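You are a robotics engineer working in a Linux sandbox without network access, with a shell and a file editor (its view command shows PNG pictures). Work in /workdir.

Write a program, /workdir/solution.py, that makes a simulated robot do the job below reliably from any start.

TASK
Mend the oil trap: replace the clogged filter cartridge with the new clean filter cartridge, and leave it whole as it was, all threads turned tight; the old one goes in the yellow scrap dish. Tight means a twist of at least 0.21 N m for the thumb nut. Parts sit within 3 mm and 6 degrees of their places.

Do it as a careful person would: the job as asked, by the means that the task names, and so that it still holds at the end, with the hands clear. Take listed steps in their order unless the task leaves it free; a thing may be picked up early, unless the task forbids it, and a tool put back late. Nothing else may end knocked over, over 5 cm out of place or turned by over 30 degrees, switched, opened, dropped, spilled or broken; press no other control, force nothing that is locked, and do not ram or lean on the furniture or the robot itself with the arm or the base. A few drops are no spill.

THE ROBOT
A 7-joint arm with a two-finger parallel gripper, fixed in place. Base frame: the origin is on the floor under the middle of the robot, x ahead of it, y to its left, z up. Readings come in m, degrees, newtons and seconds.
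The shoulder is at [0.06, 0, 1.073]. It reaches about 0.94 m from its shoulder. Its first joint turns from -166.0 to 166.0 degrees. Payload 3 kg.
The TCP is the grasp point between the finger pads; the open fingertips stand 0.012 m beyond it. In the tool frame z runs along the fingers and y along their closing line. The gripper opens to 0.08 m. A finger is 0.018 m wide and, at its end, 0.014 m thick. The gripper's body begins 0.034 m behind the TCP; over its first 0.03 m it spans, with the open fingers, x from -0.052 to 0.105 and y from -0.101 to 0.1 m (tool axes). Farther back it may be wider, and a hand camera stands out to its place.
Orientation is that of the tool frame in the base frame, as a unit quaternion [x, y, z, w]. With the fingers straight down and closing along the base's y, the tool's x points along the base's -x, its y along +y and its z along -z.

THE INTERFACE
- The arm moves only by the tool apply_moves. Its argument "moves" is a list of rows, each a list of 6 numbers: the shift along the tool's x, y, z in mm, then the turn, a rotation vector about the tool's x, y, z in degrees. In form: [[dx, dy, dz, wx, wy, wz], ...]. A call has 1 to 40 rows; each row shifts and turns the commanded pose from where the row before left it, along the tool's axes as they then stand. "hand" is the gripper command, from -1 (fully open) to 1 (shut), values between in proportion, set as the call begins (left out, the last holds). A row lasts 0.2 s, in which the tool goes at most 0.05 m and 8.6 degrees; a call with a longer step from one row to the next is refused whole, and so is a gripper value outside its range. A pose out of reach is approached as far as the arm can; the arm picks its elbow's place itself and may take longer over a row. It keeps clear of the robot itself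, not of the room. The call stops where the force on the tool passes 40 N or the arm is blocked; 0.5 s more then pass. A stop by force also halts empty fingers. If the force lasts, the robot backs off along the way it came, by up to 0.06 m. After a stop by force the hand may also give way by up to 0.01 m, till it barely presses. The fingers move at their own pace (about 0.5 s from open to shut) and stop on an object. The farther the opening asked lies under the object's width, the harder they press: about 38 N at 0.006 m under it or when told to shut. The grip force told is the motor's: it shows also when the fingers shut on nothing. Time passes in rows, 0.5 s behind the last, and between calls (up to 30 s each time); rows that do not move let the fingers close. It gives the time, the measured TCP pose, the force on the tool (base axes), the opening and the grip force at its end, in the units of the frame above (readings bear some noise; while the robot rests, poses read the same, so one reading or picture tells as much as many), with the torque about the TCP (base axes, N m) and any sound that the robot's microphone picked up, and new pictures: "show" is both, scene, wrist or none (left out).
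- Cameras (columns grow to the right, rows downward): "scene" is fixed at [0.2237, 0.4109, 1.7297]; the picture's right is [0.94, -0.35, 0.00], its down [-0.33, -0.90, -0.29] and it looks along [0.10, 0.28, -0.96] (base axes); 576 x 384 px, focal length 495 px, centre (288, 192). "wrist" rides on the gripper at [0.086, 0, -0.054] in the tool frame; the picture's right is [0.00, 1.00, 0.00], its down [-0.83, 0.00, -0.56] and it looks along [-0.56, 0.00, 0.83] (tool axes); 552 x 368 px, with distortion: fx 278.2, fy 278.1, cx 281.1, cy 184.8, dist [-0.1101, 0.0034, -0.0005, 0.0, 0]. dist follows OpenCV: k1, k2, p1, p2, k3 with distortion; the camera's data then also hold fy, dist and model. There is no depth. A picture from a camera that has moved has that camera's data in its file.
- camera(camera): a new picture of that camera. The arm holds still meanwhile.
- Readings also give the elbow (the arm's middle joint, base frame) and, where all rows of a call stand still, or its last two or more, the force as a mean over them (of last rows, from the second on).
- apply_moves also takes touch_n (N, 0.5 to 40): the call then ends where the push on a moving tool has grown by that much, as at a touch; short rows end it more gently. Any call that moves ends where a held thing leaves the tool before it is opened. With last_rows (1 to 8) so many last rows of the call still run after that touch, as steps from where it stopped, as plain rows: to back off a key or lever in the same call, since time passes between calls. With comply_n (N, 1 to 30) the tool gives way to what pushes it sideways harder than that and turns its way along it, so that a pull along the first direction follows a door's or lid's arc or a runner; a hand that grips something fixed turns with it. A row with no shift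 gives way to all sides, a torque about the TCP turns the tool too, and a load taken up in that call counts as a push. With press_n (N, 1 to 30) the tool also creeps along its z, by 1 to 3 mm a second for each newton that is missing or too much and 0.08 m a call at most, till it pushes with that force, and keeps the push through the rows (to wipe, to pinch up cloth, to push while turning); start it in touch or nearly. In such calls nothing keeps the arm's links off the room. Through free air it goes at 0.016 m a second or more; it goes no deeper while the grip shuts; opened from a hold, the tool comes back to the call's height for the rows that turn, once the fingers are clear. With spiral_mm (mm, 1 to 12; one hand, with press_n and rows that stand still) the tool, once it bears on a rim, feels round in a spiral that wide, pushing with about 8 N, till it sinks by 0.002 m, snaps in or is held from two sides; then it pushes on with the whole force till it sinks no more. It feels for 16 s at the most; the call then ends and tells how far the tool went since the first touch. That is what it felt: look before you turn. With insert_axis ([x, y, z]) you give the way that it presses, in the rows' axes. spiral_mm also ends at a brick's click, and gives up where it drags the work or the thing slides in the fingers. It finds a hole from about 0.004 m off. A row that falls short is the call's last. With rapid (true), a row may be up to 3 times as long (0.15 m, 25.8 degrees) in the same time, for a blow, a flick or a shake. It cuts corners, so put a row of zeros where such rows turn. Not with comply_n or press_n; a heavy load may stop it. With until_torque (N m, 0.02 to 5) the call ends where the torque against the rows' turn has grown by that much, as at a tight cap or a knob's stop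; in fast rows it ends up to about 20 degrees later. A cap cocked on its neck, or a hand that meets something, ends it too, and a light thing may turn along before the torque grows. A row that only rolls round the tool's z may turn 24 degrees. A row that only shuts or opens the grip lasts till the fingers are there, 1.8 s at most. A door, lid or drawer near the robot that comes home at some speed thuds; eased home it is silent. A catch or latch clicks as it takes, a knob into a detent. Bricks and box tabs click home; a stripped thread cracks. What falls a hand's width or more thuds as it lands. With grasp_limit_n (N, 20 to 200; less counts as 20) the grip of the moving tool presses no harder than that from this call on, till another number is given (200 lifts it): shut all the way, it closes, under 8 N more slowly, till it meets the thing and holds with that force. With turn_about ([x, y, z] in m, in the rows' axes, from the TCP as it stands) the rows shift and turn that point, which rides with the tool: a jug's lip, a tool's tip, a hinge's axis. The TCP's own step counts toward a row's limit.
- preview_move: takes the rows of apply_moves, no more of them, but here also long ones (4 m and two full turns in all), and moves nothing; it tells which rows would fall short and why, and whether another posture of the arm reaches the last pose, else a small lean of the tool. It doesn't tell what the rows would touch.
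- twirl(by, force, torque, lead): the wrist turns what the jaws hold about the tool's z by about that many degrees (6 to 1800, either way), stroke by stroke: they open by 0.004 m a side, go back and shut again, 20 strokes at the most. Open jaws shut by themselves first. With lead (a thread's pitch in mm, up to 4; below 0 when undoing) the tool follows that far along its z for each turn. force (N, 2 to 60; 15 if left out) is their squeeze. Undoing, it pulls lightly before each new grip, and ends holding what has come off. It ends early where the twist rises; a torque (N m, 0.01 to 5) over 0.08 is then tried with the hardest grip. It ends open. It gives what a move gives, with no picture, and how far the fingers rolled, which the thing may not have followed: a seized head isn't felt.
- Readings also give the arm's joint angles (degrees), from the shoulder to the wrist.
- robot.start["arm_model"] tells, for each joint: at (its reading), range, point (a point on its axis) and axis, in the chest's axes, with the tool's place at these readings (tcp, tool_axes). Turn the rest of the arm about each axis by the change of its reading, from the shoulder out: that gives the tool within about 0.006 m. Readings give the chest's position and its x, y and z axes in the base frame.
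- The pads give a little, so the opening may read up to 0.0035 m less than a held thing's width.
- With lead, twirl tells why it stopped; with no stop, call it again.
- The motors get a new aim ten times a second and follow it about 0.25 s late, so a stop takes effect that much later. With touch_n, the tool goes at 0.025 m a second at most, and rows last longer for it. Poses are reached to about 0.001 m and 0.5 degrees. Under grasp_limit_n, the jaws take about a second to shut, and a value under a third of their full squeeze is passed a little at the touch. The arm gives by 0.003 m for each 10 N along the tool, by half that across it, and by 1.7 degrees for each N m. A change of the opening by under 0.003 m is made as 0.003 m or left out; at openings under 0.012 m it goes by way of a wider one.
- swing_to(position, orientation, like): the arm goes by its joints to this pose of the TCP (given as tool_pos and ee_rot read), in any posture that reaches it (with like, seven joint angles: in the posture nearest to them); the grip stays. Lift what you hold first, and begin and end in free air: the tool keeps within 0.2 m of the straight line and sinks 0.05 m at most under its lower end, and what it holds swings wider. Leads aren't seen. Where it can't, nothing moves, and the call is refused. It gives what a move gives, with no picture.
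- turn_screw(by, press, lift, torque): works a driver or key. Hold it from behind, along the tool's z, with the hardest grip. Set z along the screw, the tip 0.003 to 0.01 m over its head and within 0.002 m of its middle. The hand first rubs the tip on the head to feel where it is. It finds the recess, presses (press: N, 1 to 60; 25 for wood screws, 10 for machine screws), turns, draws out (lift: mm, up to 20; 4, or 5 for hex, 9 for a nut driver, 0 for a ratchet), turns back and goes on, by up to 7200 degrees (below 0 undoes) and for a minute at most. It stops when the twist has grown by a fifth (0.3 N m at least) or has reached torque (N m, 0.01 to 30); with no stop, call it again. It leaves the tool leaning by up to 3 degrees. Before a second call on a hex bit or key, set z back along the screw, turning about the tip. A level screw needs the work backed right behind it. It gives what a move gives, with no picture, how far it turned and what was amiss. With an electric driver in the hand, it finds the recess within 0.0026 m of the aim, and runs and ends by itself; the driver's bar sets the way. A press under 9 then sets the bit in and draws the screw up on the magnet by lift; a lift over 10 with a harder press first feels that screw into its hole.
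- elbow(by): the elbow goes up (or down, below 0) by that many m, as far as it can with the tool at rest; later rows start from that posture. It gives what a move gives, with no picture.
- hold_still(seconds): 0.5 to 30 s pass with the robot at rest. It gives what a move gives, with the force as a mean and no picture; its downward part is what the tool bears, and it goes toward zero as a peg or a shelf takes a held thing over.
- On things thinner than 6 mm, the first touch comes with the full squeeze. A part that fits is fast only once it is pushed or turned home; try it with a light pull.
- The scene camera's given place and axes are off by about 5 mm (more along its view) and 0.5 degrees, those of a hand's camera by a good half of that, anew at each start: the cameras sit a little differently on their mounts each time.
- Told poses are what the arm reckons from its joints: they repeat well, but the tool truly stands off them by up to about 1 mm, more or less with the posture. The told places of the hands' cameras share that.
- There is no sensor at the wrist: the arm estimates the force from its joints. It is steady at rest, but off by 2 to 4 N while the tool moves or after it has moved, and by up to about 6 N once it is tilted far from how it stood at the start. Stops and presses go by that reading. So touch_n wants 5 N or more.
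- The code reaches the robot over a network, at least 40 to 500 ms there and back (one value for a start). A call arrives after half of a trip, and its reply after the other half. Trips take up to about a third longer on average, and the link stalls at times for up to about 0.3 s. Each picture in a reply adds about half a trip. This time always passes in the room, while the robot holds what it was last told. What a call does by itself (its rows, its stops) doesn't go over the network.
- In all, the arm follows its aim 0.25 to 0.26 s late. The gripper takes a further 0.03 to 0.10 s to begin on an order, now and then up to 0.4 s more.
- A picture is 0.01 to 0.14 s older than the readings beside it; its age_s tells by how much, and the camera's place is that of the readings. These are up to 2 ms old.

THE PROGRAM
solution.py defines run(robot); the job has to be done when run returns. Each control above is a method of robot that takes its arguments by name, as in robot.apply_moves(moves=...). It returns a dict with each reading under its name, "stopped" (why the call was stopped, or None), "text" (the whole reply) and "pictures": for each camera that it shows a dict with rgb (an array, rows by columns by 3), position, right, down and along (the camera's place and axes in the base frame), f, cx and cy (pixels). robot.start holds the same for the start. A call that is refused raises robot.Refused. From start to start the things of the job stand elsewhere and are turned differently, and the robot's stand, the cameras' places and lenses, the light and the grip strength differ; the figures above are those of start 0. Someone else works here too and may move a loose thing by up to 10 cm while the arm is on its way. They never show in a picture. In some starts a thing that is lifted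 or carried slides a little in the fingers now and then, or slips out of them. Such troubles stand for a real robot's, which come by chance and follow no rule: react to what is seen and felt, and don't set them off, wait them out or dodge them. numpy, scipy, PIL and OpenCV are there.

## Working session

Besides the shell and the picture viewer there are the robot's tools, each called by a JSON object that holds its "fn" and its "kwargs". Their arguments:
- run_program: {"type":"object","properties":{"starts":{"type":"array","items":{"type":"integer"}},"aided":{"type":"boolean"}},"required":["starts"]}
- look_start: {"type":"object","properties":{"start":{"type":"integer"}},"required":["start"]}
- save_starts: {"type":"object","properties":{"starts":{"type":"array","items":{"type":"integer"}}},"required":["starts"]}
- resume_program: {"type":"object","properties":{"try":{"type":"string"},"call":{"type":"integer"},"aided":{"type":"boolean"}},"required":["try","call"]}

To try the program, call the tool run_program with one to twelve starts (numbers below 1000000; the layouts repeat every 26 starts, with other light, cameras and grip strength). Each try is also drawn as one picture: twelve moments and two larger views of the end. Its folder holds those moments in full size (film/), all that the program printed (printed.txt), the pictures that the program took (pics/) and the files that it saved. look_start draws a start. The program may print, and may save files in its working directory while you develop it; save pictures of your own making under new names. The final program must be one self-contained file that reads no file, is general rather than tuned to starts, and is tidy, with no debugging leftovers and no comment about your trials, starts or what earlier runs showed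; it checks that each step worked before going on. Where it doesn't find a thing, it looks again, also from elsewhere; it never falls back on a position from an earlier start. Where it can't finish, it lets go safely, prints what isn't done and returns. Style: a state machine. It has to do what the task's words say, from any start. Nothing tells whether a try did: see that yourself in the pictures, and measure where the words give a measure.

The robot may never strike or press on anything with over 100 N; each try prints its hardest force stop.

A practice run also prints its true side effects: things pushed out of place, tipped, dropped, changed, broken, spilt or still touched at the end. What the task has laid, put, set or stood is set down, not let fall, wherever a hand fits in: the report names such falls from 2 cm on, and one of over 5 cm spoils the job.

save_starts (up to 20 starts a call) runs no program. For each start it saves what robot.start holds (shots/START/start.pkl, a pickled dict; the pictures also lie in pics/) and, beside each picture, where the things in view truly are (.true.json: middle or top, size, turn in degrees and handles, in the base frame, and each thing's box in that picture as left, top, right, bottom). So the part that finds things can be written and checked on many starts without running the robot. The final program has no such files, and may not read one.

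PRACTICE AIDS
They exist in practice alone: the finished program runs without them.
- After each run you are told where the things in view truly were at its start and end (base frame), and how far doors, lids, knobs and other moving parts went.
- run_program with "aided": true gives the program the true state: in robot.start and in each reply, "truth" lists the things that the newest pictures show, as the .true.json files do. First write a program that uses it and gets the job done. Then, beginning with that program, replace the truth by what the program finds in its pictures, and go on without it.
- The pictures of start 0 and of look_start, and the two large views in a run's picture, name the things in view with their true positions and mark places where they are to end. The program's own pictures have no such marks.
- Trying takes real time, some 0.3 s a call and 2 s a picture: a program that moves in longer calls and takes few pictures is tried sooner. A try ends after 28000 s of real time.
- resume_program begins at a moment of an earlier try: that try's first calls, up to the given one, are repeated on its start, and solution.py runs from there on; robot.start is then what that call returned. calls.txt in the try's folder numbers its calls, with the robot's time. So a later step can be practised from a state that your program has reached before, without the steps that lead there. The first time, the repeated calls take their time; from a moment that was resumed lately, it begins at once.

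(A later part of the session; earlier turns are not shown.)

View /workdir/runs/065_start387/film.png

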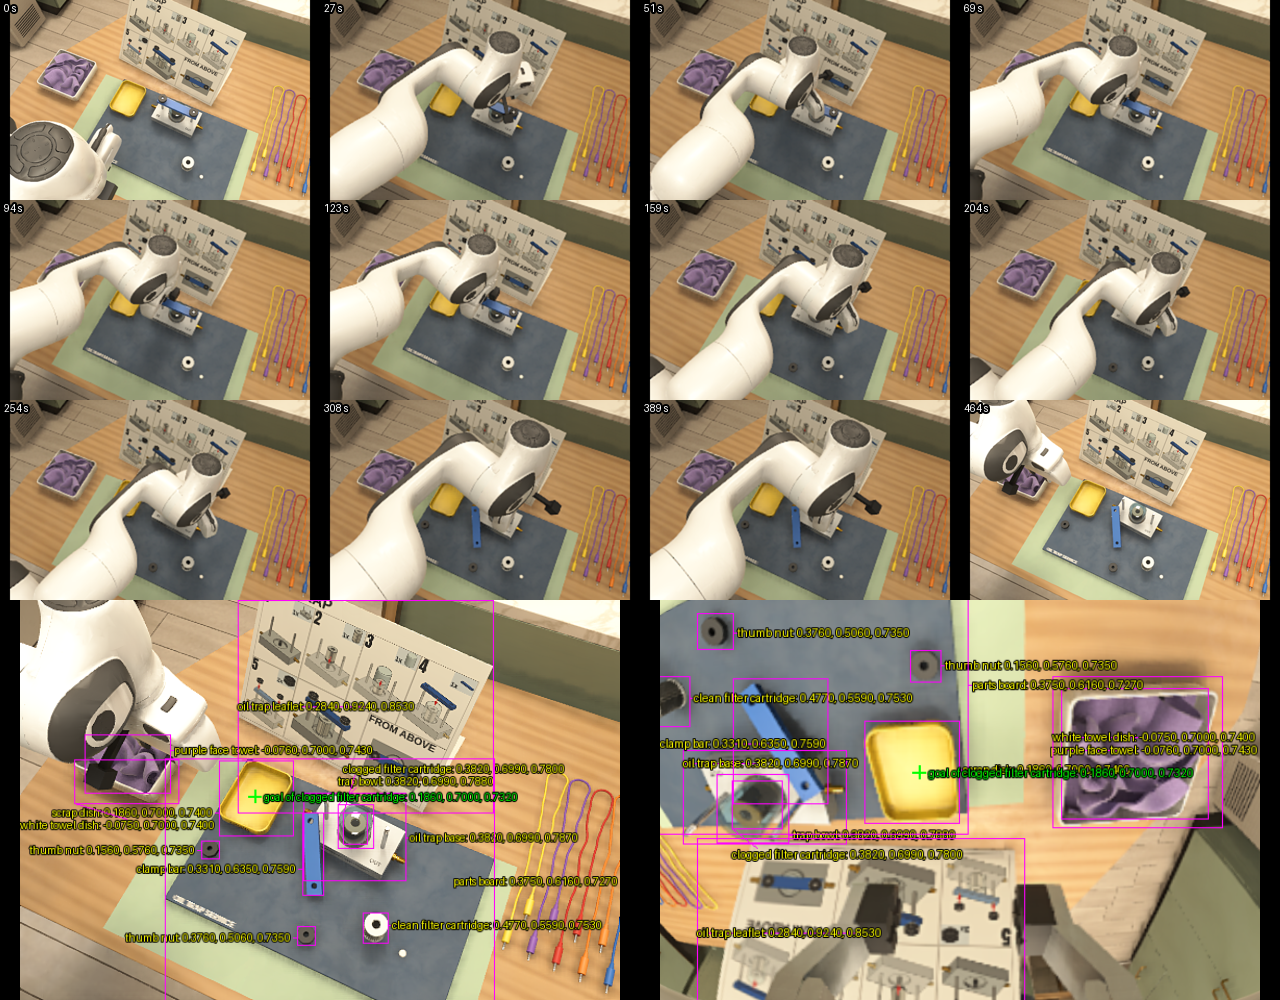

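View /workdir/runs/065_start393/film.png

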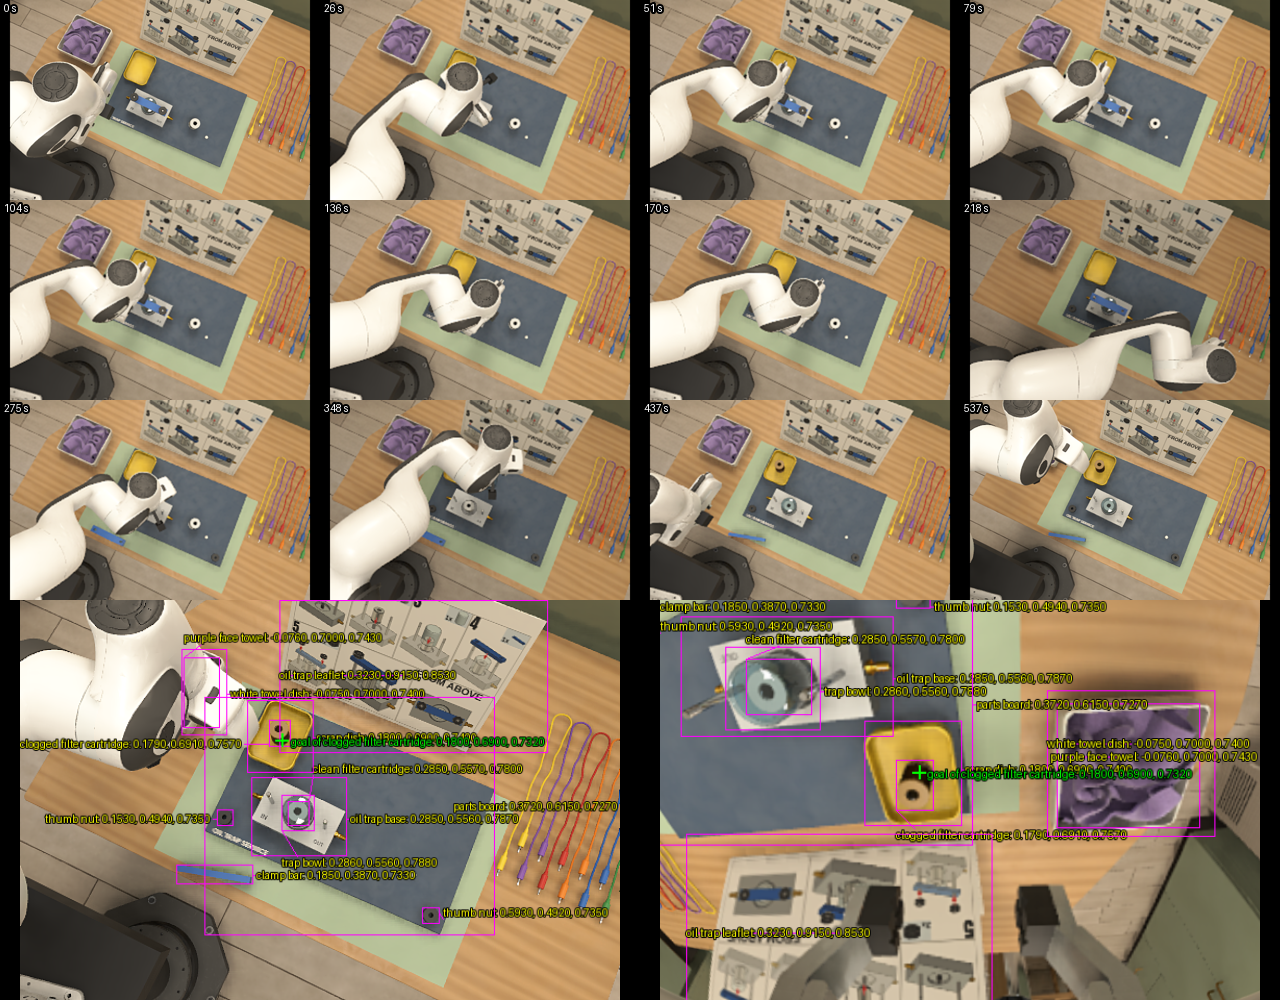

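```bash
cd /workdir && cat src/a_geom.py src/b_parts.py src/c_view.py
```

```text
from contextlib import contextmanager, suppress
from copy import copy
from enum import Enum
from functools import cache, cached_property
from itertools import islice, product

import cv2
import numpy as np
from scipy.spatial.transform import Rotation


# ------------------------------------------------------------------ geometry

UP = np.array([0.0, 0.0, 1.0])


def turn(axis, degrees):
    return Rotation.from_euler(axis, degrees, degrees=True).as_matrix()


def frame(position=(0, 0, 0), axes=np.eye(3)):
    pose = np.eye(4)
    pose[:3, :3], pose[:3, 3] = axes, position
    return pose


def upright(x, y, z, yaw=0.0):
    return frame((x, y, z), turn("z", yaw))


def nudge(step):
    """The pose of a shift (m) and a rotation vector (degrees)."""
    return frame(step[:3], Rotation.from_rotvec(step[3:], degrees=True).as_matrix())


def inverse(pose):
    return frame(-pose[:3, :3].T @ pose[:3, 3], pose[:3, :3].T)


def step_between(pose, other):
    step = inverse(pose) @ other
    return np.r_[step[:3, 3], Rotation.from_matrix(step[:3, :3]).as_rotvec(degrees=True)]


def blend(pose, other, share):
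    return pose @ nudge(step_between(pose, other) * share)


def close_by(pose, other, distance=0.008, angle=8):
    step = step_between(pose, other)
    return length(step[:3]) < distance and length(step[3:]) < angle


def carry(pose, points):
    return np.asarray(points) @ pose[:3, :3].T + pose[:3, 3]


def carry_all(poses, points):
    return np.einsum("nij,pj->npi", poses[:, :3, :3], points, optimize=True) + poses[:, None, :3, 3]


def raised(pose, height):
    return frame(UP * height) @ pose


def length(vectors):
    return np.linalg.norm(vectors, axis=-1)


def bearing(vector):
    return np.degrees(np.arctan2(vector[1], vector[0]))


def wrap(degrees, period=360.0):
    return (degrees + period / 2) % period - period / 2


def lean(pose):
    """Degrees between a pose's z axis and the vertical."""
    return np.degrees(np.arccos(np.clip(pose[2, 2], -1, 1)))


class Solid:
    """A prism along z over a rounded rectangle: a box, a cylinder or a tray."""

    def __init__(self, foot, top, half=(0, 0), radius=0.0, at=(0, 0)):
        self.foot, self.top, self.radius = foot, top, radius
        self.half, self.at = np.array(half, float), np.array(at, float)

    def moved(self, shift):
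        return Solid(self.foot + shift[2], self.top + shift[2], self.half, self.radius, self.at + shift[:2])

    def beside(self, points):
        out = np.abs(points[..., :2] - self.at) - self.half
        return length(np.maximum(out, 0)) + np.minimum(out.max(-1), 0) - self.radius

    def distance(self, points):
        return np.maximum(self.beside(points), np.maximum(self.foot - points[..., 2], points[..., 2] - self.top))

    def hides(self, points, eye, margin):
        """Whether the prism, grown by a margin, lies between the points and the eye."""
        ways = eye - points + 1e-9
        ends = (np.array([self.foot - margin, self.top + margin]) - points[:, 2:]) / ways[:, 2:]
        level = length(ways[:, :2])
        nearest = ((self.at - points[:, :2]) * ways[:, :2]).sum(1) / level ** 2
        reach = (length(self.half) + self.radius + margin) / level
        first = np.max([ends.min(1), nearest - reach, 0.001 / length(ways)], 0)
        last = np.min([ends.max(1), nearest + reach, np.ones(len(points))], 0)
        path = points + np.linspace(first, last, 11)[..., None] * ways
        return (first < last) & (self.beside(path) < margin).any(0)

    def rim(self, z, spacing):
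        """Line pieces (middle, direction) round the prism at a height."""
        middles, ways = [], []
        for quarter in range(4):
            spin = turn("z", 90 * quarter)[:2, :2]
            across, along = np.roll(self.half, quarter)
            for share in shares(2 * along, spacing):
                middles.append(spin @ (across + self.radius, along * (2 * share - 1)))
                ways.append(spin[:, 1])
            for share in shares(self.radius * np.pi / 2, spacing):
                out = turn("z", 90 * share)[:2, :2]
                middles.append(spin @ ((across, along) + self.radius * out[:, 0]))
                ways.append(spin @ out[:, 1])
        return np.insert(np.array(middles) + self.at, 2, z, 1), np.insert(np.array(ways), 2, 0, 1)

    def flanks(self, eye, spacing):
        """Line pieces of the two sides that bound a cylinder as seen from the eye."""
        sight = eye[:2] - self.at
        swing = np.degrees(np.arccos(min(1.0, self.radius / length(sight))))
        middles = [(*(self.at + self.radius * turn("z", bearing(sight) + side * swing)[:2, 0]),
                    self.foot + share * (self.top - self.foot))
                   for side in (-1, 1) for share in shares(self.top - self.foot, spacing)]
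        return np.array(middles), np.tile(UP, (len(middles), 1))


def shares(span, spacing):
    count = int(np.ceil(span / spacing))
    return (np.arange(count) + 0.5) / max(count, 1)


class Shape:
    """The solids that a thing fills, and the edges and the colour by which a camera knows it."""

    def __init__(self, solids, lines=(), flanks=(), spots=(), paint=None, glass=False, crisp=0.85):
        self.solids, self.lines, self.flanks = solids, list(lines), flanks
        self.spots, self.paint, self.glass = np.array(spots), paint, glass
        self.crisp = crisp  # the support that a good picture gives its outline
        self.round = bool(flanks)
        self.height = max(solid.top for solid in solids)
        self.middle = UP * (self.height + min(solid.foot for solid in solids)) / 2
        self.span = max(length(np.abs(solid.at) + solid.half) + solid.radius for solid in solids)

    @cached_property
    def skin(self):
        return np.vstack([solid.rim(z, 0.008)[0] for solid in self.solids
                          for z in np.linspace(solid.foot, solid.top, 2 + int((solid.top - solid.foot) / 0.025))])

    def with_part(self, shape, place, outlined):
        """This shape with an upright part on it, whose edges may count as its own."""
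        whole = copy(self)
        whole.solids = self.solids + [solid.moved(place[:3, 3]) for solid in shape.solids]
        if outlined:
            whole.lines = self.lines + [(carry(place, points), ways @ place[:3, :3].T) for points, ways in shape.lines]
        return whole

    def distance(self, points):
        return np.min([solid.distance(points) for solid in self.solids], axis=0)

    def hides(self, points, eye, margin=-0.0002):
        """Whether the shape lies between the points and the eye (all in its own frame)."""
        return np.any([solid.hides(points, eye, margin) for solid in self.solids], axis=0)

    def edges(self, eye):
        """The edge pieces that show from the eye; of glass only the outer contour."""
        pieces = self.lines + [solid.flanks(eye, 0.002) for solid in self.flanks]
        points, ways = (np.vstack(column) for column in zip(*pieces))
        keep = ~self.hides(points, eye)
        if self.glass:
            keep &= ~self.hides(points, 2 * points - eye)
        return points[keep], ways[keep]


def gap(shape, pose, other, other_pose):
    """The room between two shapes; below 0 where they overlap."""
    between = inverse(other_pose) @ pose
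    return min(other.distance(carry(between, shape.skin)).min(),
               shape.distance(carry(inverse(between), other.skin)).min())


def underside(shape, pose):
    return carry(pose, shape.skin)[:, 2].min()


# ----------------------------------------------------------------- the things
# Each thing's frame stands in the middle of its foot; lengths are in metres.

def ramp(value, low, high):
    return np.clip((value - low) / (high - low), 0, 1)


def tones(rgb):
    """Brightness, blueness and greenness of colours."""
    red, green, blue = np.moveaxis(np.log(rgb + 6.0), -1, 0)
    return rgb[..., 1], blue - red, green - (red + blue) / 2


def slate(light, blue, green):
    return ramp(blue, -0.12, -0.02) * ramp(blue, 0.75, 0.6) * ramp(light, 165, 145) * ramp(light, 40, 55) \
        * ramp(np.abs(green), 0.12, 0.08)


def cobalt(light, blue, green):
    return ramp(blue, 0.1, 0.55) * ramp(light, 35, 50)


def yellow(light, blue, green):
    return ramp(green, 0.13, 0.22) * ramp(blue, -0.3, -0.5)


def pale(light, blue, green):
    return ramp(light, 85, 130) * ramp(blue, -0.5, -0.35) * ramp(np.abs(green), 0.12, 0.07)


def charcoal(light, blue, green):
    return ramp(light, 150, 120) * ramp(blue, 0.2, 0.05) * ramp(blue, -0.55, -0.4) * ramp(np.abs(green), 0.14, 0.08)


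def ashen(light, blue, green):
    return ramp(light, 15, 30) * ramp(blue, 0.2, 0.08) * ramp(blue, -0.6, -0.45) * ramp(np.abs(green), 0.13, 0.08)


def smoky(light, blue, green):
    return ramp(blue, -0.45, -0.3) * ramp(light, 200, 170) * ramp(light, 30, 45) * ramp(green, -0.08, 0.03)


def brown(light, blue, green):
    return ramp(blue, -0.1, -0.3) * ramp(green, 0.2, 0.13)


def mint(light, blue, green):
    return ramp(green, 0.06, 0.1) * ramp(blue, -0.55, -0.45)


def ring(radius, z, spacing=0.002, at=(0, 0)):
    return Solid(z, z, radius=radius, at=at).rim(z, spacing)


def patch(half_x, half_y, z, count=(4, 3)):
    return [(x, y, z) for x in np.linspace(-half_x, half_x, count[0]) for y in np.linspace(-half_y, half_y, count[1])]


BOARD_TOP = 0.728
BOARD_THICKNESS = 0.008
STUD_SPACING = 0.056
STUD_TOP = 0.117
BLOCK_TOP = 0.0344
RECESS_FLOOR = 0.027
BAR_SEAT = 0.093
NUT_SEAT = 0.105
THREAD_LENGTH = 0.007
THREAD_PITCH = 0.00125
DISH_FLOOR = 0.004
FINGERTIP = 0.012


def board_shape():
    slab = Solid(-BOARD_THICKNESS, 0, (0.25, 0.155))
    return Shape([slab], [slab.rim(0, 0.01)], spots=patch(0.235, 0.14, 0, (9, 6)), paint=slate)


def leaflet_shape():
    """The leaflet leans back from its foot, behind the board; the board's y points away from the robot."""
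    return Shape([Solid(0, top, (0.25, 0.01), at=(0, y)) for y, top in ((0.01, 0.04), (0.035, 0.11), (0.065, 0.26))])


def base_shape():
    block = Solid(0, BLOCK_TOP, (0.078, 0.046))
    barbs = Solid(0.01, 0.026, (0.101, 0.007))
    studs = [Solid(BLOCK_TOP, STUD_TOP, radius=0.004, at=(side * STUD_SPACING, 0)) for side in (-1, 1)]
    lines = [block.rim(BLOCK_TOP, 0.003), block.rim(0, 0.006), ring(0.0305, BLOCK_TOP, 0.004)]
    return Shape([block, barbs, *studs], lines, spots=patch(0.06, 0.037, BLOCK_TOP, (4, 2)), paint=pale, crisp=0.75)


def bar_shape():
    bar = Solid(0, 0.012, (0.071, 0.013))
    holes = [ring(0.0058, 0.012, 0.0015, (side * STUD_SPACING, 0)) for side in (-1, 1)]
    return Shape([bar], [bar.rim(0.012, 0.002), bar.rim(0, 0.003), *holes], spots=patch(0.035, 0.007, 0.012, (5, 2)),
                 paint=cobalt)


def nut_shape():
    head, hub = Solid(0.005, 0.015, radius=0.0141), Solid(0, 0.005, radius=0.008)
    return Shape([head, hub], [head.rim(0.015, 0.0015), head.rim(0.005, 0.002), ring(0.0045, 0.015, 0.001)], [head],
                 ring(0.009, 0.015, 0.008)[0], charcoal, crisp=0.58)


def cartridge_shape(paint):
    caps = [Solid(0, 0.0033, radius=0.0189), Solid(0.0467, 0.05, radius=0.0189)]
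    pleats = Solid(0.0033, 0.0467, radius=0.0183)
    lines = [ring(0.0189, z) for z in (0, 0.0467, 0.05)] + [ring(0.0073, z) for z in (0, 0.05)]
    spots = np.vstack([ring(0.011, z, 0.02)[0] for z in (0.012, 0.03, 0.046)])
    return Shape([*caps, pleats], lines, [pleats], spots, paint, crisp=0.6)


def bowl_shape():
    wall, crown = Solid(0, 0.0615, radius=0.029), Solid(0.0615, 0.066, radius=0.0255)
    lines = [wall.rim(0, 0.002), wall.rim(wall.top, 0.002), crown.rim(crown.top, 0.002)]
    spots = np.vstack([ring(0.018, z, 0.02)[0] for z in (0.015, 0.035, 0.055)])
    return Shape([wall, crown], lines, [wall], spots, smoky, glass=True, crisp=0.36)


def dish_shape():
    tray = Solid(0, 0.024, (0.032, 0.047), 0.018)
    return Shape([tray], [tray.rim(0.024, 0.004)], spots=patch(0.025, 0.04, 0.016), paint=yellow)


def finger_solids(opening):
    """Each finger steps outward from its pad toward the gripper's body."""
    steps = ((-0.005, FINGERTIP, 0, 0.0137), (-0.012, -0.005, 0.009, 0.0195), (-0.019, -0.012, 0.012, 0.024),
             (-0.034, -0.019, 0.004, 0.027))
    return [Solid(foot, top, (0.009, (far - near) / 2), at=(0, side * (opening + near + far) / 2))
            for side in (-1, 1) for foot, top, near, far in steps]


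@cache
def hand_shape(opening):
    body = Solid(-0.11, -0.035, (0.018, 0.09), 0.01)
    plug = Solid(-0.11, -0.05, (0.012, 0.017), at=(-0.04, 0))
    camera = Solid(-0.11, -0.05, (0.038, 0.016), at=(0.067, 0))
    wrist = Solid(-0.25, -0.11, radius=0.06)
    return Shape([*finger_solids(opening), body, plug, camera, wrist])


BOARD, BASE, BAR, NUT, BOWL, DISH = board_shape(), base_shape(), bar_shape(), nut_shape(), bowl_shape(), dish_shape()
CLEAN, CLOGGED, LEAFLET = cartridge_shape(ashen), cartridge_shape(brown), leaflet_shape()
PEG = Shape([Solid(0, 0.006, radius=0.012, at=(0.162, -0.07))])  # in the board's frame


# -------------------------------------------------------------------- seeing

EDGE_CONTRAST = 6.0  # grey levels across 2 px at which an edge counts half


def grain_of(rgb):
    """The direction of the edges at each pixel, as a doubled angle of length up to 1."""
    dx, dy = (cv2.Sobel(rgb, cv2.CV_32F, *order, scale=0.25) for order in ((1, 0), (0, 1)))
    xx, yy, xy = (dx * dx).sum(2), (dy * dy).sum(2), (dx * dy).sum(2)
    return cv2.GaussianBlur(np.dstack([xx - yy, 2 * xy]) / (xx + yy + 2 * EDGE_CONTRAST ** 2)[..., None], (0, 0), 1.2)


class View:
    """A picture with its camera's place and lens."""

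    def __init__(self, picture):
        self.rgb = cv2.GaussianBlur(picture["rgb"].astype(np.float32), (0, 0), 0.7)
        self.grain = grain_of(self.rgb)
        axes = Rotation.from_matrix(np.column_stack([picture[key] for key in ("right", "down", "along")]))
        self.pose = frame(picture["position"], axes.as_matrix())
        self.focal = np.array([picture["f"], picture.get("fy", picture["f"])])
        self.centre = np.array([picture["cx"], picture["cy"]])
        self.dist = np.array(picture.get("dist", np.zeros(5)))
        self.gain = 1.0  # makes up for a picture that is too dark or too bright

    def shrunk(self, scale):
        """The same view with fewer pixels."""
        if scale > 0.95:
            return self
        small = copy(self)
        small.rgb = cv2.resize(self.rgb, None, fx=scale, fy=scale, interpolation=cv2.INTER_AREA)
        small.focal, small.centre = self.focal * scale, (self.centre + 0.5) * scale - 0.5
        small.grain = grain_of(small.rgb)
        return small

    def pixels(self, points):
        """Where points given in the camera's own frame show; far outside if they cannot."""
        depth = np.maximum(points[..., 2], 1e-4)
        x, y = points[..., 0] / depth, points[..., 1] / depth
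        k1, k2, p1, p2, k3 = self.dist
        r2 = x * x + y * y
        gain = np.where(r2 < 2.4, 1 + r2 * (k1 + r2 * (k2 + r2 * k3)), 9.0)
        bent = (x * gain + 2 * p1 * x * y + p2 * (r2 + 2 * x * x), y * gain + p1 * (r2 + 2 * y * y) + 2 * p2 * x * y)
        return np.stack(bent, -1) * self.focal + self.centre

    def project(self, points):
        return self.pixels(carry(inverse(self.pose), points))

    def covers(self, pixels, margin=2):
        rows, columns = self.rgb.shape[:2]
        return ((pixels >= margin) & (pixels <= (columns - 1 - margin, rows - 1 - margin))).all(-1)

    def sample(self, pixels, image=None):
        """The picture (or an image like it) at a table of pixels; 0 outside."""
        where = np.clip(pixels, -9, 9999).astype(np.float32)
        return cv2.remap(self.rgb if image is None else image, where, None, cv2.INTER_LINEAR)

    def painted(self, paint):
        """How well each pixel's colour goes with a paint, from 0 to 1."""
        return paint(*tones(self.rgb * self.gain)).astype(np.float32)

    @cached_property
    def mat(self):
        return self.painted(mint)

    def likeness(self, points, ways):
        """How well the picture shows each row of a table of edge pieces (in the camera's frame), up to 1."""
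        pixels = self.pixels(points)
        dx, dy = np.moveaxis(self.pixels(points + 1e-4 * ways) - pixels, -1, 0)
        grain, size = self.sample(pixels, self.grain), np.hypot(dx, dy) + 1e-9
        shown = np.maximum((size * self.covers(pixels, 0)).sum(1), 0.6 * np.median(size, 1) * size.shape[1])
        return ((grain[..., 0] * (dy * dy - dx * dx) - grain[..., 1] * 2 * dx * dy) / size).sum(1) / shown

    def stands_out(self, shape, seen):
        """For poses in the camera's frame: how far the shape's colour differs from the ground round it as it should.
        Glass tints the board greener and the mat bluer."""
        inner = np.median(self.sample(self.pixels(carry_all(seen, shape.spots))), 1)[:, None]
        circle = ring(1.1 * np.hypot(shape.span, shape.middle[2]), 0, 0.012)[0]
        outer = self.sample(self.pixels(carry_all(seen, shape.middle[None]) + circle))
        if shape.glass:
            (_, blue, green), (_, ground_blue, ground_green) = tones(inner), tones(outer)
            greener = ramp(green - ground_green, 0.008, 0.022) * ramp(green - ground_green, 0.12, 0.08)
            bluer = ramp(blue - ground_blue, 0.1, 0.2) * ramp(np.minimum(green, ground_green), 0.08, 0.12)
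            return ramp(np.maximum(greener, bluer).mean(1), 0.1, 0.55)
        ratio = np.log((outer + 6) / (inner + 6))
        shade = ratio.mean(-1, keepdims=True)
        return ramp(length(ratio - shade) + 0.25 * np.abs(shade[..., 0]), 0.06, 0.12).mean(1) ** 2


class Sighting:
    """One thing in one picture; placed(x) is its pose in the camera's frame for the unknowns x."""

    def __init__(self, view, shape, placed, blockers=()):
        self.view, self.shape, self.placed, self.blockers = view, shape, placed, blockers

    def outline(self, x):
        """The edge points in plain view, with their pixels and the normals there."""
        pose = self.placed(x)
        points, ways = self.shape.edges(inverse(pose)[:3, 3])
        pixels = self.view.pixels(carry(pose, points))
        along = self.view.pixels(carry(pose, points + 1e-4 * ways)) - pixels
        keep = self.view.covers(pixels, 4)
        for shape, place in self.blockers:
            into = inverse(place)
            keep &= ~shape.hides(carry(into @ pose, points), into[:3, 3], 0.0008)
        normals = along[:, ::-1] * (1, -1) / (length(along)[:, None] + 1e-9)
        self.share = keep.mean()
        return points[keep], ways[keep], pixels[keep], normals[keep]

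    def contrast(self, pixels, normals, offsets):
        """How fast the colour changes across the outline, at these offsets (px) from it."""
        across = np.r_[offsets[0] - 1, offsets[0] - 0.5, offsets, offsets[-1] + 0.5, offsets[-1] + 1]
        line = pixels[:, None] + across[:, None] * normals[:, None]
        sideways = (normals[:, ::-1] * (1, -1))[:, None]
        colours = sum(self.view.sample(line + shift * sideways) for shift in (-1.5, 0, 1.5)) / 3
        return length(colours[:, 4:] - colours[:, :-4])

    def measure(self, x, reach):
        """Pairs the outline with the likeliest picture edge within reach (px)."""
        self.points, self.ways, pixels, self.normals = self.outline(x)
        self.found, self.trust = pixels, np.zeros(len(pixels))
        if not len(pixels):
            return
        offsets = np.arange(-reach - 0.5, reach + 0.6, 0.5)
        change = self.contrast(pixels, self.normals, offsets)
        before, here, after = change[:, :-2], change[:, 1:-1], change[:, 2:]
        merit = (here >= before) * (here > after) * here ** 2 / (here ** 2 + EDGE_CONTRAST ** 2)
        best = np.arange(len(pixels)), np.argmax(merit * np.exp(-(offsets[1:-1] / reach) ** 2), 1)
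        bend = np.minimum(before[best] - 2 * here[best] + after[best], -1e-6)
        offset = offsets[1:-1][best[1]] + np.clip(0.25 * (before[best] - after[best]) / bend, -0.25, 0.25)
        self.found, self.trust = pixels + offset[:, None] * self.normals, merit[best]

    def misfit(self, x):
        return ((self.view.pixels(carry(self.placed(x), self.points)) - self.found) * self.normals).sum(1)

    def support(self, x):
        """How well the picture bears out the visible outline, up to 1."""
        if self.share < 0.25:
            return 0.0
        pose = self.placed(x)
        return float(self.view.likeness(carry(pose, self.points)[None], self.ways[None] @ pose[:3, :3].T)[0])


def fit(sightings, spread, reaches=(6, 4, 2, 2), start=None):
    """The unknowns that lay the outlines on the picture edges; spread is how far each may be from 0."""
    spread = np.array(spread, float)
    x = np.zeros(len(spread)) if start is None else np.array(start, float)

    def misfits(at):
        return np.concatenate([sighting.misfit(at) for sighting in sightings])

    for reach in reaches:
        for sighting in sightings:
            sighting.measure(x, reach)
        trust = np.concatenate([sighting.trust for sighting in sightings])
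        misfit = misfits(x)
        slopes = np.column_stack([(misfits(x + step) - misfit) * 100 for step in np.diag(spread / 100)])
        change = np.zeros(len(x))
        for _ in range(8):
            weight = trust / (1 + ((misfit + slopes @ change) / (0.4 * reach)) ** 2) ** 2
            change = -np.linalg.solve(slopes.T @ (slopes * weight[:, None]) + np.eye(len(x)),
                                      slopes.T @ (weight * misfit) + x / spread)
        x = x + change * spread
    return x
```

```bash
cd /workdir && cat src/d_find.py src/e_arm.py src/g_eyes.py
```

```text
def spun(poses, degrees):
    """The poses, each turned about its own z by its angle."""
    turns = np.tile(np.eye(4), (len(poses), 1, 1))
    turns[:, :3, :3] = Rotation.from_rotvec(np.outer(degrees, UP), degrees=True).as_matrix()
    return poses @ turns


def grid(centre, reach, step):
    """Points on a level disc."""
    line = step * np.arange(-(reach // step), reach // step + 1)
    shifts = np.stack(np.meshgrid(line, line, 0), -1).reshape(-1, 3)
    return centre + shifts[length(shifts) <= reach]


def posed(points, attitudes):
    """Poses at each of the points, turned like each of the attitudes."""
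    poses = np.tile(attitudes, (len(points), 1, 1, 1))
    poses[:, :, :3, 3] = points[:, None]
    return poses.reshape(-1, 4, 4)


def yawed(angles, axes=np.eye(3)):
    """Poses at the origin: the axes, turned about the vertical by each of the angles."""
    return np.array([frame(axes=turn("z", angle) @ axes) for angle in angles])


def in_batches(rate, items):
    """Rates many items a batch at a time, to spare memory."""
    return np.concatenate([rate(some) for some in np.array_split(items, len(items) // 2000 + 1)])


def likeliest(view, shape, shifts, stances, count=5, spacing=0.005, outlined=True):
    """Weighs each of the stances, moved by each of the shifts. Gives the poses at which the picture looks most like
    the shape, no two of them close together."""
    stances, painted = np.array(stances), view.painted(shape.paint)

    def poses(picks):
        moved = stances[picks % len(stances)]
        moved[:, :3, 3] += shifts[picks // len(stances)]
        return moved

    def eyes(picks):
        moved = poses(picks)
        return np.einsum("nji,nj->ni", moved[:, :3, :3], view.pose[:3, 3] - moved[:, :3, 3])

    def as_seen(picks):
        seen = inverse(view.pose) @ poses(picks)
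        return spun(seen, bearing(eyes(picks).T)) if shape.round else seen

    def shown(picks):
        return view.covers(view.project(carry_all(poses(picks), shape.middle[None])[:, 0]), 0)

    def by_colour(picks):
        seen = as_seen(picks)
        pixels = view.pixels(carry_all(seen, shape.spots))
        share = view.sample(pixels, painted).sum(1) / np.maximum(view.covers(pixels, 0).sum(1), 0.8 * len(shape.spots))
        return share * view.stands_out(shape, seen) if shape.glass else share

    def by_outline(picks):
        seen = as_seen(picks)
        return view.likeness(carry_all(seen, points), carry_all(seen, ways) - seen[:, None, :3, 3])

    kept = np.flatnonzero(in_batches(shown, np.arange(len(shifts) * len(stances))))
    if not len(kept):
        return []
    score = in_batches(by_colour, kept)
    if outlined:
        sights = in_batches(eyes, kept)
        eye = np.median(sights, 0)
        if shape.round:
            eye = np.array([np.median(length(sights[:, :2])), 0, eye[2]])
        points, ways = (part[::max(1, len(part) // 70)] for part in shape.edges(eye))
        best = np.argsort(-score)[:max(1, np.sum(score > 0.6 * score.max()))]
        kept, score = kept[best], score[best] * in_batches(by_outline, kept[best])
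    found, feet = [], in_batches(lambda picks: poses(picks)[:, :3, 3].copy(), kept)
    while len(found) < count and score.max() > 0:
        found.extend(poses(kept[[score.argmax()]]))
        score[length(feet - found[-1][:3, 3]) < spacing] = 0
    return found


def settle(view, shape, pose, spread, axes=np.eye(3), blockers=(), reaches=(5, 3, 2)):
    """Support and pose of a shape's best fit near a pose; it may shift along and turn about the axes by spread."""
    pivot = frame(carry(pose, shape.middle), axes)
    into, rest = inverse(view.pose), inverse(pivot) @ pose
    sighting = Sighting(view, shape, lambda x: into @ pivot @ nudge(x) @ rest,
                        [(other, into @ place) for other, place in blockers])
    x = fit([sighting], np.maximum(spread, 1e-7), reaches)
    return sighting.support(x), pivot @ nudge(x) @ rest


# ------------------------------------------------------------------- the arm

SHOULDER = np.array([0.06, 0.0, 1.073])
UPPER_ARM, FOREARM = 0.327, 0.393
DOWN = np.diag([-1.0, 1.0, -1.0])
STILL = [0.0] * 6
ROW_UNITS = np.array([1000, 1000, 1000, 1, 1, 1])
FULL_OPENING = 0.08
ROLL_RANGE = (-90, 180)  # headings that the last joint can hold, counted from the arm's own bearing
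# Postures: the tool's place (outward and up from the shoulder), and the angles of shoulder, elbow and wrist.
PLAIN = (0.52, 0.0), (-8, 128, 60)
FOLDED = (0.096, 0.332), (-60, 110, 130)


class Trouble(Exception):
    """A step did not work out."""


def tool_axes(heading, pitch=0.0):
    """The tool pointing down with its camera looking along a heading; pitch raises the camera."""
    return turn("z", heading) @ DOWN @ turn("y", pitch)


def azimuth(point):
    return bearing(point - SHOULDER)


def radius(points):
    return length((points - SHOULDER)[..., :2])


def heading_of(tool):
    return bearing(tool[:3, 1]) - 90


def roll_of(tool):
    middle = np.mean(ROLL_RANGE)
    return middle + wrap(heading_of(tool) - azimuth(tool[:3, 3]) - middle)


def span_to(tool):
    """The way from the shoulder to the wrist, along the tool's axis and across it."""
    shoulder = carry(inverse(tool), SHOULDER)
    return np.array([-shoulder[2] - 0.207, length(shoulder[:2]) - 0.088])


def overreach(tool):
    """How far a pose of the tool lies beyond the stretched arm."""
    return length(span_to(tool)) - 0.712


def backbend(tool):
    """Degrees by which the hand is bent outward from the forearm."""
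    span = length(span_to(tool))
    return np.degrees(np.arccos(min(1, (FOREARM ** 2 + span ** 2 - UPPER_ARM ** 2) / (2 * FOREARM * span)))) \
        - bearing(span_to(tool))


def drawn_in(tool):
    """The pose itself, or the next one toward the robot that is in reach."""
    return frame(-max(0, overreach(tool)) * 1.1 * turn("z", azimuth(tool[:3, 3]))[:, 0]) @ tool


def in_reach(tool):
    return overreach(tool) <= 0 and backbend(tool) < 12 and lean(tool) > 114 \
        and ROLL_RANGE[0] <= roll_of(tool) <= ROLL_RANGE[1]


def row_between(pose, other):
    return (step_between(pose, other) * ROW_UNITS).tolist()


def rows_between(start, goal, step):
    """Rows along a straight line, turning the way round that the last joint allows."""
    begin, end = (azimuth(pose[:3, 3]) + roll_of(pose) for pose in (start, goal))
    end = begin + wrap(end - begin) if close_by(start, goal, np.inf, 20) else end
    tilt = turn("z", -begin) @ start[:3, :3]
    swing = Rotation.from_matrix(tilt.T @ turn("z", -end) @ goal[:3, :3]).as_rotvec(degrees=True)
    shift = (goal - start)[:3, 3]
    count = int(max(length(shift) / step, (abs(end - begin) + length(swing)) / 8)) + 1
    poses = [frame(start[:3, 3] + share * shift, turn("z", begin + share * (end - begin)) @ tilt)
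             @ nudge(np.r_[0, 0, 0, share * swing]) for share in np.arange(1, count) / count]
    poses = [start, *(map(drawn_in, poses) if step > 0.01 else poses), goal]
    return [row_between(*pair) for pair in zip(poses, poses[1:])]


class Arm:
    """The moves of the arm and the gripper; aim is the commanded pose and pose the measured one."""

    def __init__(self, robot):
        self.robot = robot
        self.note(robot.start)
        self.aim = self.pose
        self.cramped = False  # whether its posture has kept the arm from a pose

    def note(self, reading):
        self.reading = reading
        self.pose = frame(reading["tool_pos"], Rotation.from_quat(reading["ee_rot"]).as_matrix())
        self.width = reading["width"]
        last_joint = reading["joint angles"][-1]
        self.roll = wrap(roll_of(self.pose) + last_joint) - last_joint

    def send(self, rows, **options):
        """Runs the rows; tells whether none of them was stopped."""
        for first in range(0, len(rows), 40):
            self.note(self.robot.apply_moves(moves=rows[first:first + 40], **options))
            self.cramped |= "out of reach" in self.reading["text"]
            if self.reading["stopped"] or "press_n" in options:
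                self.aim = self.pose
                return not self.reading["stopped"]
        for row in rows:
            self.aim = self.aim @ nudge(row / ROW_UNITS)
        return True

    def rows_through(self, poses, step):
        """Rows from the aim through the poses, with a pause at each corner."""
        rows = []
        for start, goal in zip([self.aim, *poses], poses):
            rows += [STILL] * 2 * bool(rows) + rows_between(start, goal, step)
        return rows

    def trim(self):
        """The arm follows its aim with some play; in free air, half of the difference is taken for drift."""
        self.aim = blend(self.aim, self.pose, 0.5)

    def go(self, *poses, step=0.035):
        """Goes through free air."""
        free = self.send(self.rows_through(poses, step))
        if free and not close_by(self.pose, poses[-1], 0.0015, 1):
            self.aim = self.pose
            free = self.send(self.rows_through(poses[-1:], 0.01))
        if not free or not close_by(self.pose, poses[-1], 0.004, 3):
            self.aim = self.pose
            raise Trouble(f"the arm did not get where it was sent ({self.reading['stopped'] or 'out of reach'})")
        self.cramped = False
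        self.trim()

    def swing(self, way, posture):
        """Goes by the joints into a posture that points along a bearing; tells whether there was a way."""
        (out, up), (shoulder, elbow, wrist) = posture
        roll = np.clip(roll_of(self.pose), 0, 90)
        axes = Rotation.from_matrix(turn("z", way + roll - heading_of(self.pose)) @ self.pose[:3, :3])
        try:
            self.note(self.robot.swing_to(position=(SHOULDER + turn("z", way) @ (out, 0, up)).tolist(),
                                          orientation=axes.as_quat().tolist(),
                                          like=[way, shoulder, 0, elbow, 0, wrist, -roll]))
        except self.robot.Refused:
            return False
        self.aim = self.pose
        return True

    def straighten(self, way):
        """Swings the arm from a high pose into its plain posture, pointing along a bearing. Where the camera's
        mast bars the way, the arm folds up over its shoulder to get past it."""
        self.cramped = False
        if not self.swing(way, PLAIN) \
                and any(self.swing(azimuth(self.pose[:3, 3]) + aside, FOLDED) for aside in (0, 25, -25)):
            self.swing(way, PLAIN)

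    def feel(self, goal, force=7, slow=0.0):
        """Goes until something is touched, the last stretch slowly; tells whether it was."""
        for _ in range(3):
            shift = (self.aim - goal)[:3, 3]
            near = frame(shift * min(1.0, slow / max(length(shift), 1e-9))) @ goal
            if not self.send(rows_between(self.aim, near, 0.005) + rows_between(near, goal, 0.002), touch_n=force):
                return True
            if close_by(self.pose, goal, 0.006):
                self.trim()
                return False
            self.aim = self.pose
        return True

    def fingers(self, opening, squeeze=200, then=()):
        """Sets the opening, waits for the fingers, and then runs the rows."""
        return self.send([STILL, *then], hand=max(-1, 1 - 2 * opening / FULL_OPENING), grasp_limit_n=squeeze)

    def rolling(self, degrees, rise=0.0):
        """Rows that turn the tool about its own axis, anticlockwise from above, and raise it."""
        count = int(abs(degrees) / 24.001) + 1
        return [[0.0, 0.0, float(-rise * 1000 / count), 0.0, 0.0, float(-degrees / count)]] * count


# ------------------------------------------------------------------ the eyes

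SURROUNDINGS = Solid(0, 0, (0.39, 0.21), at=(0, -0.025))  # where things are looked for, in the board's frame
ROLLING_ROOM = 0.05  # a thing that has fallen is looked for so much farther out
SEARCH_STEP = 2.5  # px between the poses that a search tries
WIDE_STEP = 0.004  # the least distance between them in a wide search
BOARD_BRIGHTNESS = (80, 120)  # grey levels of the board for which the paints are made
SURE, FOUND = 0.85, 0.6  # shares of a shape's crisp support: no need to look further; enough to go by


class Eyes:
    """Finds the things in the cameras' pictures and notes their poses."""

    def __init__(self, robot, arm, bench):
        self.robot, self.arm, self.bench = robot, arm, bench
        self.corrections = {"scene": np.eye(4), "wrist": np.eye(4)}  # of the cameras' told places
        self.gains = {"scene": 1.0, "wrist": 1.0}
        self.depth_doubt = 0.006  # of the hand's camera, until it is calibrated

    def view(self, camera="wrist"):
        view = View(self.robot.camera(camera=camera)["pictures"][camera])
        view.pose = view.pose @ self.corrections[camera]
        view.gain = self.gains[camera] = self.gain_for(view) or self.gains[camera]
        return view

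    def gain_for(self, view):
        """The gain that gives the board its usual brightness; None where too little of it shows."""
        if self.bench.board.pose is None:
            return None
        pixels = view.project(carry(self.bench.board.pose, BOARD.spots))
        if view.covers(pixels).sum() < 16:
            return None
        light = np.percentile(view.sample(pixels[None, view.covers(pixels)])[..., 1], 40) + 1
        return float(np.clip(light, *BOARD_BRIGHTNESS) / light)

    def blockers(self, view, thing):
        """What may stand between a camera and a thing: the other things, and the hand or its fingers."""
        rides = close_by(view.pose, self.arm.pose, 0.15, np.inf)
        hand = Shape(finger_solids(self.arm.width)) if rides else hand_shape(FULL_OPENING)
        return [(hand, self.arm.pose), *self.bench.others(thing)]

    def best(self, view, thing, poses, spread, axes=np.eye(3), wary=False):
        """Support, as a share of a crisp one, and pose of the best fit that begins at one of the poses."""
        fits, shape = [(0.0, None)], self.bench.whole(thing)
        for pose in poses:
            yaws = not shape.round or lean(pose) > 45
            support, pose = settle(view, shape, pose, np.multiply(spread, (1, 1, 1, 1, 1, yaws)), axes,
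                                   self.blockers(view, thing))
            if wary and thing.shape in (CLEAN, CLOGGED, BOWL):
                support *= view.stands_out(shape, inverse(view.pose) @ pose[None])[0]
            fits.append((support, pose))
        support, pose = max(fits, key=lambda pair: pair[0])
        return support / shape.crisp, pose

    def match_board(self, view):
        ray = view.pose[:3, 2]
        centre = view.pose[:3, 3] + ray * (BOARD_TOP - view.pose[2, 3]) / ray[2]
        rough = likeliest(view, BOARD, grid(centre, 0.6, 0.02), yawed(range(0, 180, 6)), 5, 0.07, False)
        poses = [pose for near in rough for pose in likeliest(
            view, BOARD, grid(near[:3, 3], 0.04, 0.004), yawed(range(-10, 11), near[:3, :3]), 1)]
        return self.best(view, self.bench.board, poses, (0.01, 0.01, 0, 0, 0, 3))

    def find_board(self, view):
        fits = []
        for gain in (1.0, 0.6, 1.6):
            view.gain = gain
            fits.append(self.match_board(view))
        support, pose = max(fits, key=lambda pair: pair[0])
        if support < FOUND:
            return False
        self.bench.board.put(pose if pose[:3, 1] @ (pose[:3, 3] - SHOULDER) > 0 else pose @ upright(0, 0, 0, 180))
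        view.gain = self.gain_for(view) or 1.0
        self.bench.mat_views.append(view)
        return True

    def stances(self, view, thing, centre, step, swing):
        """For each way in which a thing can rest: its attitudes, and how high its middle then is."""
        shape = thing.shape
        if not shape.round:
            turns = np.arange(-swing, swing, np.degrees(step / shape.span))
            return [(yawed(turns, np.eye(3) if thing.pose is None else turn("z", bearing(thing.pose[:3, 0]))),
                     shape.middle[2])]
        stances = [(yawed([0]), shape.middle[2])]
        if shape in (CLEAN, CLOGGED) or shape is BOWL and (thing.fallen or thing.lying):
            turns = bearing(view.pose[:3, 3] - centre) + np.arange(-90, 90, np.degrees(step / shape.middle[2]))
            stances.append((yawed(turns, LYING), shape.span))
        return stances

    def search(self, view, thing, centre, reach, swing=90):
        """Support and pose of the best match for a thing at rest within reach of a point."""
        bench, shape, wide = self.bench, self.bench.whole(thing), reach > 0.05
        fine = SEARCH_STEP * length(view.pose[:3, 3] - centre) / view.focal[0]
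        step = max(fine, WIDE_STEP * wide)
        points = grid(centre, reach, step)
        points[:, 2] = bench.floor(points, thing)
        points = points[SURROUNDINGS.beside(carry(inverse(bench.board.pose), points)) < ROLLING_ROOM * thing.fallen]
        others = [other for other in bench.things if other.pose is not None and other is not bench.dish
                  and other.holder is not self.arm and not other.is_part_of(thing)]
        hand, tool = self.blockers(view, thing)[0]
        into = inverse(tool)
        points = points[~(hand.hides(carry(into, points + shape.middle), carry(into, view.pose[:3, 3]), 0.005) & wide)]
        for other in others * (thing is not bench.trap):
            middles, eye = (carry(inverse(other.pose), point) for point in (points + shape.middle, view.pose[:3, 3]))
            points = points[(other.shape.distance(middles) > 0.005) & ~(other.shape.hides(middles, eye) & wide)]
        doubt = self.depth_doubt * (fine < 0.003)
        points = np.vstack([points + UP * height for height in np.unique(np.arange(-2, 3) * doubt * (not wide))])
        coarse = view.shrunk(fine / step)
        poses = [self.same_way(thing, pose) for attitudes, height in self.stances(view, thing, centre, step, swing)
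                 for pose in likeliest(coarse, shape, points + UP * height, attitudes @ frame(-shape.middle),
                                       *((12, shape.span / 4) if wide else (4,)))
                 if all(gap(shape, pose, other.shape, other.pose) > -0.004 for other in others)]
        return self.best(view, thing, poses, (0.005, 0.005, doubt, 0, 0, 5), wary=wide)

    def match(self, view, thing, centre=None, reach=0.13):
        """Support and pose of a thing where it was or, unless it is plainly there, round about."""
        fits = [(0.0, None)]
        if thing.pose is not None:
            starts = [frame(shift) @ thing.pose for shift in grid(0, 0.003 * thing.shape.glass, 0.002)]
            fits.append(self.best(view, thing, starts, (0.003, 0.003, self.depth_doubt, 0, 0, 2)))
            if fits[-1][0] < SURE or self.depth_doubt:
                fits.append(self.search(view, thing, thing.middle, 0.02, 8))
        if max(support for support, _ in fits) < (FOUND if thing.shape.glass else SURE):
            fits.append(self.search(view, thing, thing.middle if centre is None else centre, reach))
        return max(fits, key=lambda pair: pair[0])

    def spot(self, view, thing, centre=None, reach=0.13):
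        """Notes where a thing shows, and gives the support; 0 where it does not show."""
        support, pose = self.match(view, thing, centre, reach)
        if support < FOUND:
            return 0.0
        thing.put(pose)
        return support

    def same_way(self, thing, pose):
        """A lying thing's top is the end that it was, or the end that points away from where it has toppled."""
        if lean(pose) < 45:
            return pose
        origin = next(place for place in (thing.fallen_at, thing.pose, self.bench.board.pose) if place is not None)
        top = origin[:3, 2] if lean(origin) > 45 else carry(pose, thing.shape.middle) - origin[:3, 3]
        return pose if pose[:3, 2] @ top > 0 else pose @ frame(2 * thing.shape.middle, turn("x", 180))

    def see_held(self, view, thing):
        """Notes how a thing sits in the fingers. Its weight may have drawn it down; that it has been knocked askew
        is believed only where nothing else fits."""
        if thing.shape.glass:
            return
        tool, spread = self.arm.pose, (0.0005, 0.0005, 0.0015, 0.3, 0.5, 0.3)
        sunk = np.outer(np.arange(-0.002, 0.018, 0.001), -tool[2, :3] * (1, 0, 1))
        askew = np.array([*product(np.arange(-0.012, 0.0121, 0.001), [0], np.arange(-0.006, 0.018, 0.001))])
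        support, pose = self.best(view, thing, [thing.pose], spread, tool[:3, :3])
        for shifts, angles, least in ((sunk, [0], FOUND), (askew, range(-24, 25, 2), SURE)):
            if shifts is sunk or support < SURE:
                stances = [tool @ frame(axes=turn("y", angle)) @ thing.local for angle in angles]
                starts = likeliest(view, thing.shape, shifts @ tool[:3, :3].T, stances, 3, 0.002)
                other_support, other_pose = self.best(view, thing, starts, spread, tool[:3, :3])
                if other_support > max(least, support + 0.08):
                    support, pose = other_support, other_pose
        if support >= FOUND:
            thing.put(pose, self.arm)

    def see_seated(self, view, part):
        """Whether a part shows where it is thought to sit on the trap."""
        support, pose = self.best(view, part, [part.pose], (0.001, 0.001, 0.001, 0, 0, 1))
        return support >= FOUND and close_by(pose, part.pose, 0.003)

    def see_fallen_in(self, view, part):
        """Whether a fallen part shows on its seat or caught a little above it; notes where."""
        trap = self.bench.trap
        seat = trap.pose @ part.seat
        starts = [raised(seat, height) for height in np.arange(0, 0.02, 0.0035)]
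        support, pose = self.best(view, part, starts, (0.002, 0.002, 0.002, 0, 0, 1))
        if support < FOUND or length((pose - seat)[:2, 3]) > 0.006:
            return False
        part.put(pose, trap)
        return True

    def gauge(self, looks, nut):
        """Where a nut is on its stud, from views on different sides of it; None if it does not show."""
        def placed(view):
            return lambda x: inverse(view.pose) @ frame(x) @ nut.pose

        sightings = [Sighting(view, NUT, placed(view), [(shape, inverse(view.pose) @ pose) for shape, pose in blockers])
                     for view, blockers in looks]
        fits = []
        for start in 0.0025 * np.vstack([np.zeros(3), np.eye(3), -np.eye(3)]):
            shift = fit(sightings, [0.003] * 3, (6, 4, 2, 2), start)
            fits.append((np.mean([sighting.support(shift) for sighting in sightings]), shift))
        support, shift = max(fits, key=lambda pair: pair[0])
        return frame(shift) @ nut.pose if support >= FOUND * NUT.crisp else None

    def calibrate(self, looks):
        """Finds how the hand's camera really sits, from views of the trap and where each of them puts it."""
        trap = self.bench.trap
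        slopes = np.vstack([np.hstack([-view.pose[:3, :3], np.eye(3)[:, :2]]) for view, _ in looks])
        rough = np.linalg.lstsq(slopes, np.concatenate([pose[:3, 3] - UP * BOARD_TOP for _, pose in looks]), None)[0]
        start = upright(*rough[3:], BOARD_TOP, bearing(trap.pose[:3, 0]))

        def block(x):
            return start @ upright(x[6], x[7], 0, x[8])

        def placed(view):
            return lambda x: inverse(view.pose @ nudge(x[:6])) @ block(x)

        sightings = [Sighting(view, self.bench.whole(trap), placed(view)) for view, _ in looks]
        x = fit(sightings, [0.005] * 3 + [0.3] * 3 + [0.003, 0.003, 2], (8, 6, 4, 3, 2, 2), np.r_[rough[:3], [0] * 6])
        if min(sighting.support(x) for sighting in sightings) < FOUND * BASE.crisp:
            return False
        self.corrections["wrist"] = self.corrections["wrist"] @ nudge(x[:6])
        self.depth_doubt = 0.0
        trap.put(block(x))
        for view, _ in looks:
            view.pose = view.pose @ nudge(x[:6])
            self.bench.mat_views.append(view)
        return True

    def align_scene(self, shift):
        """Moves the scene camera, and what it has found, by its error."""
        view = self.bench.mat_views[0]
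        self.corrections["scene"] = self.corrections["scene"] @ frame(view.pose[:3, :3].T @ shift)
        view.pose = frame(shift) @ view.pose
        for thing in (self.bench.board, self.bench.dish, self.bench.clean):
            if thing.pose is not None:
                thing.put(frame(shift) @ thing.pose)
```

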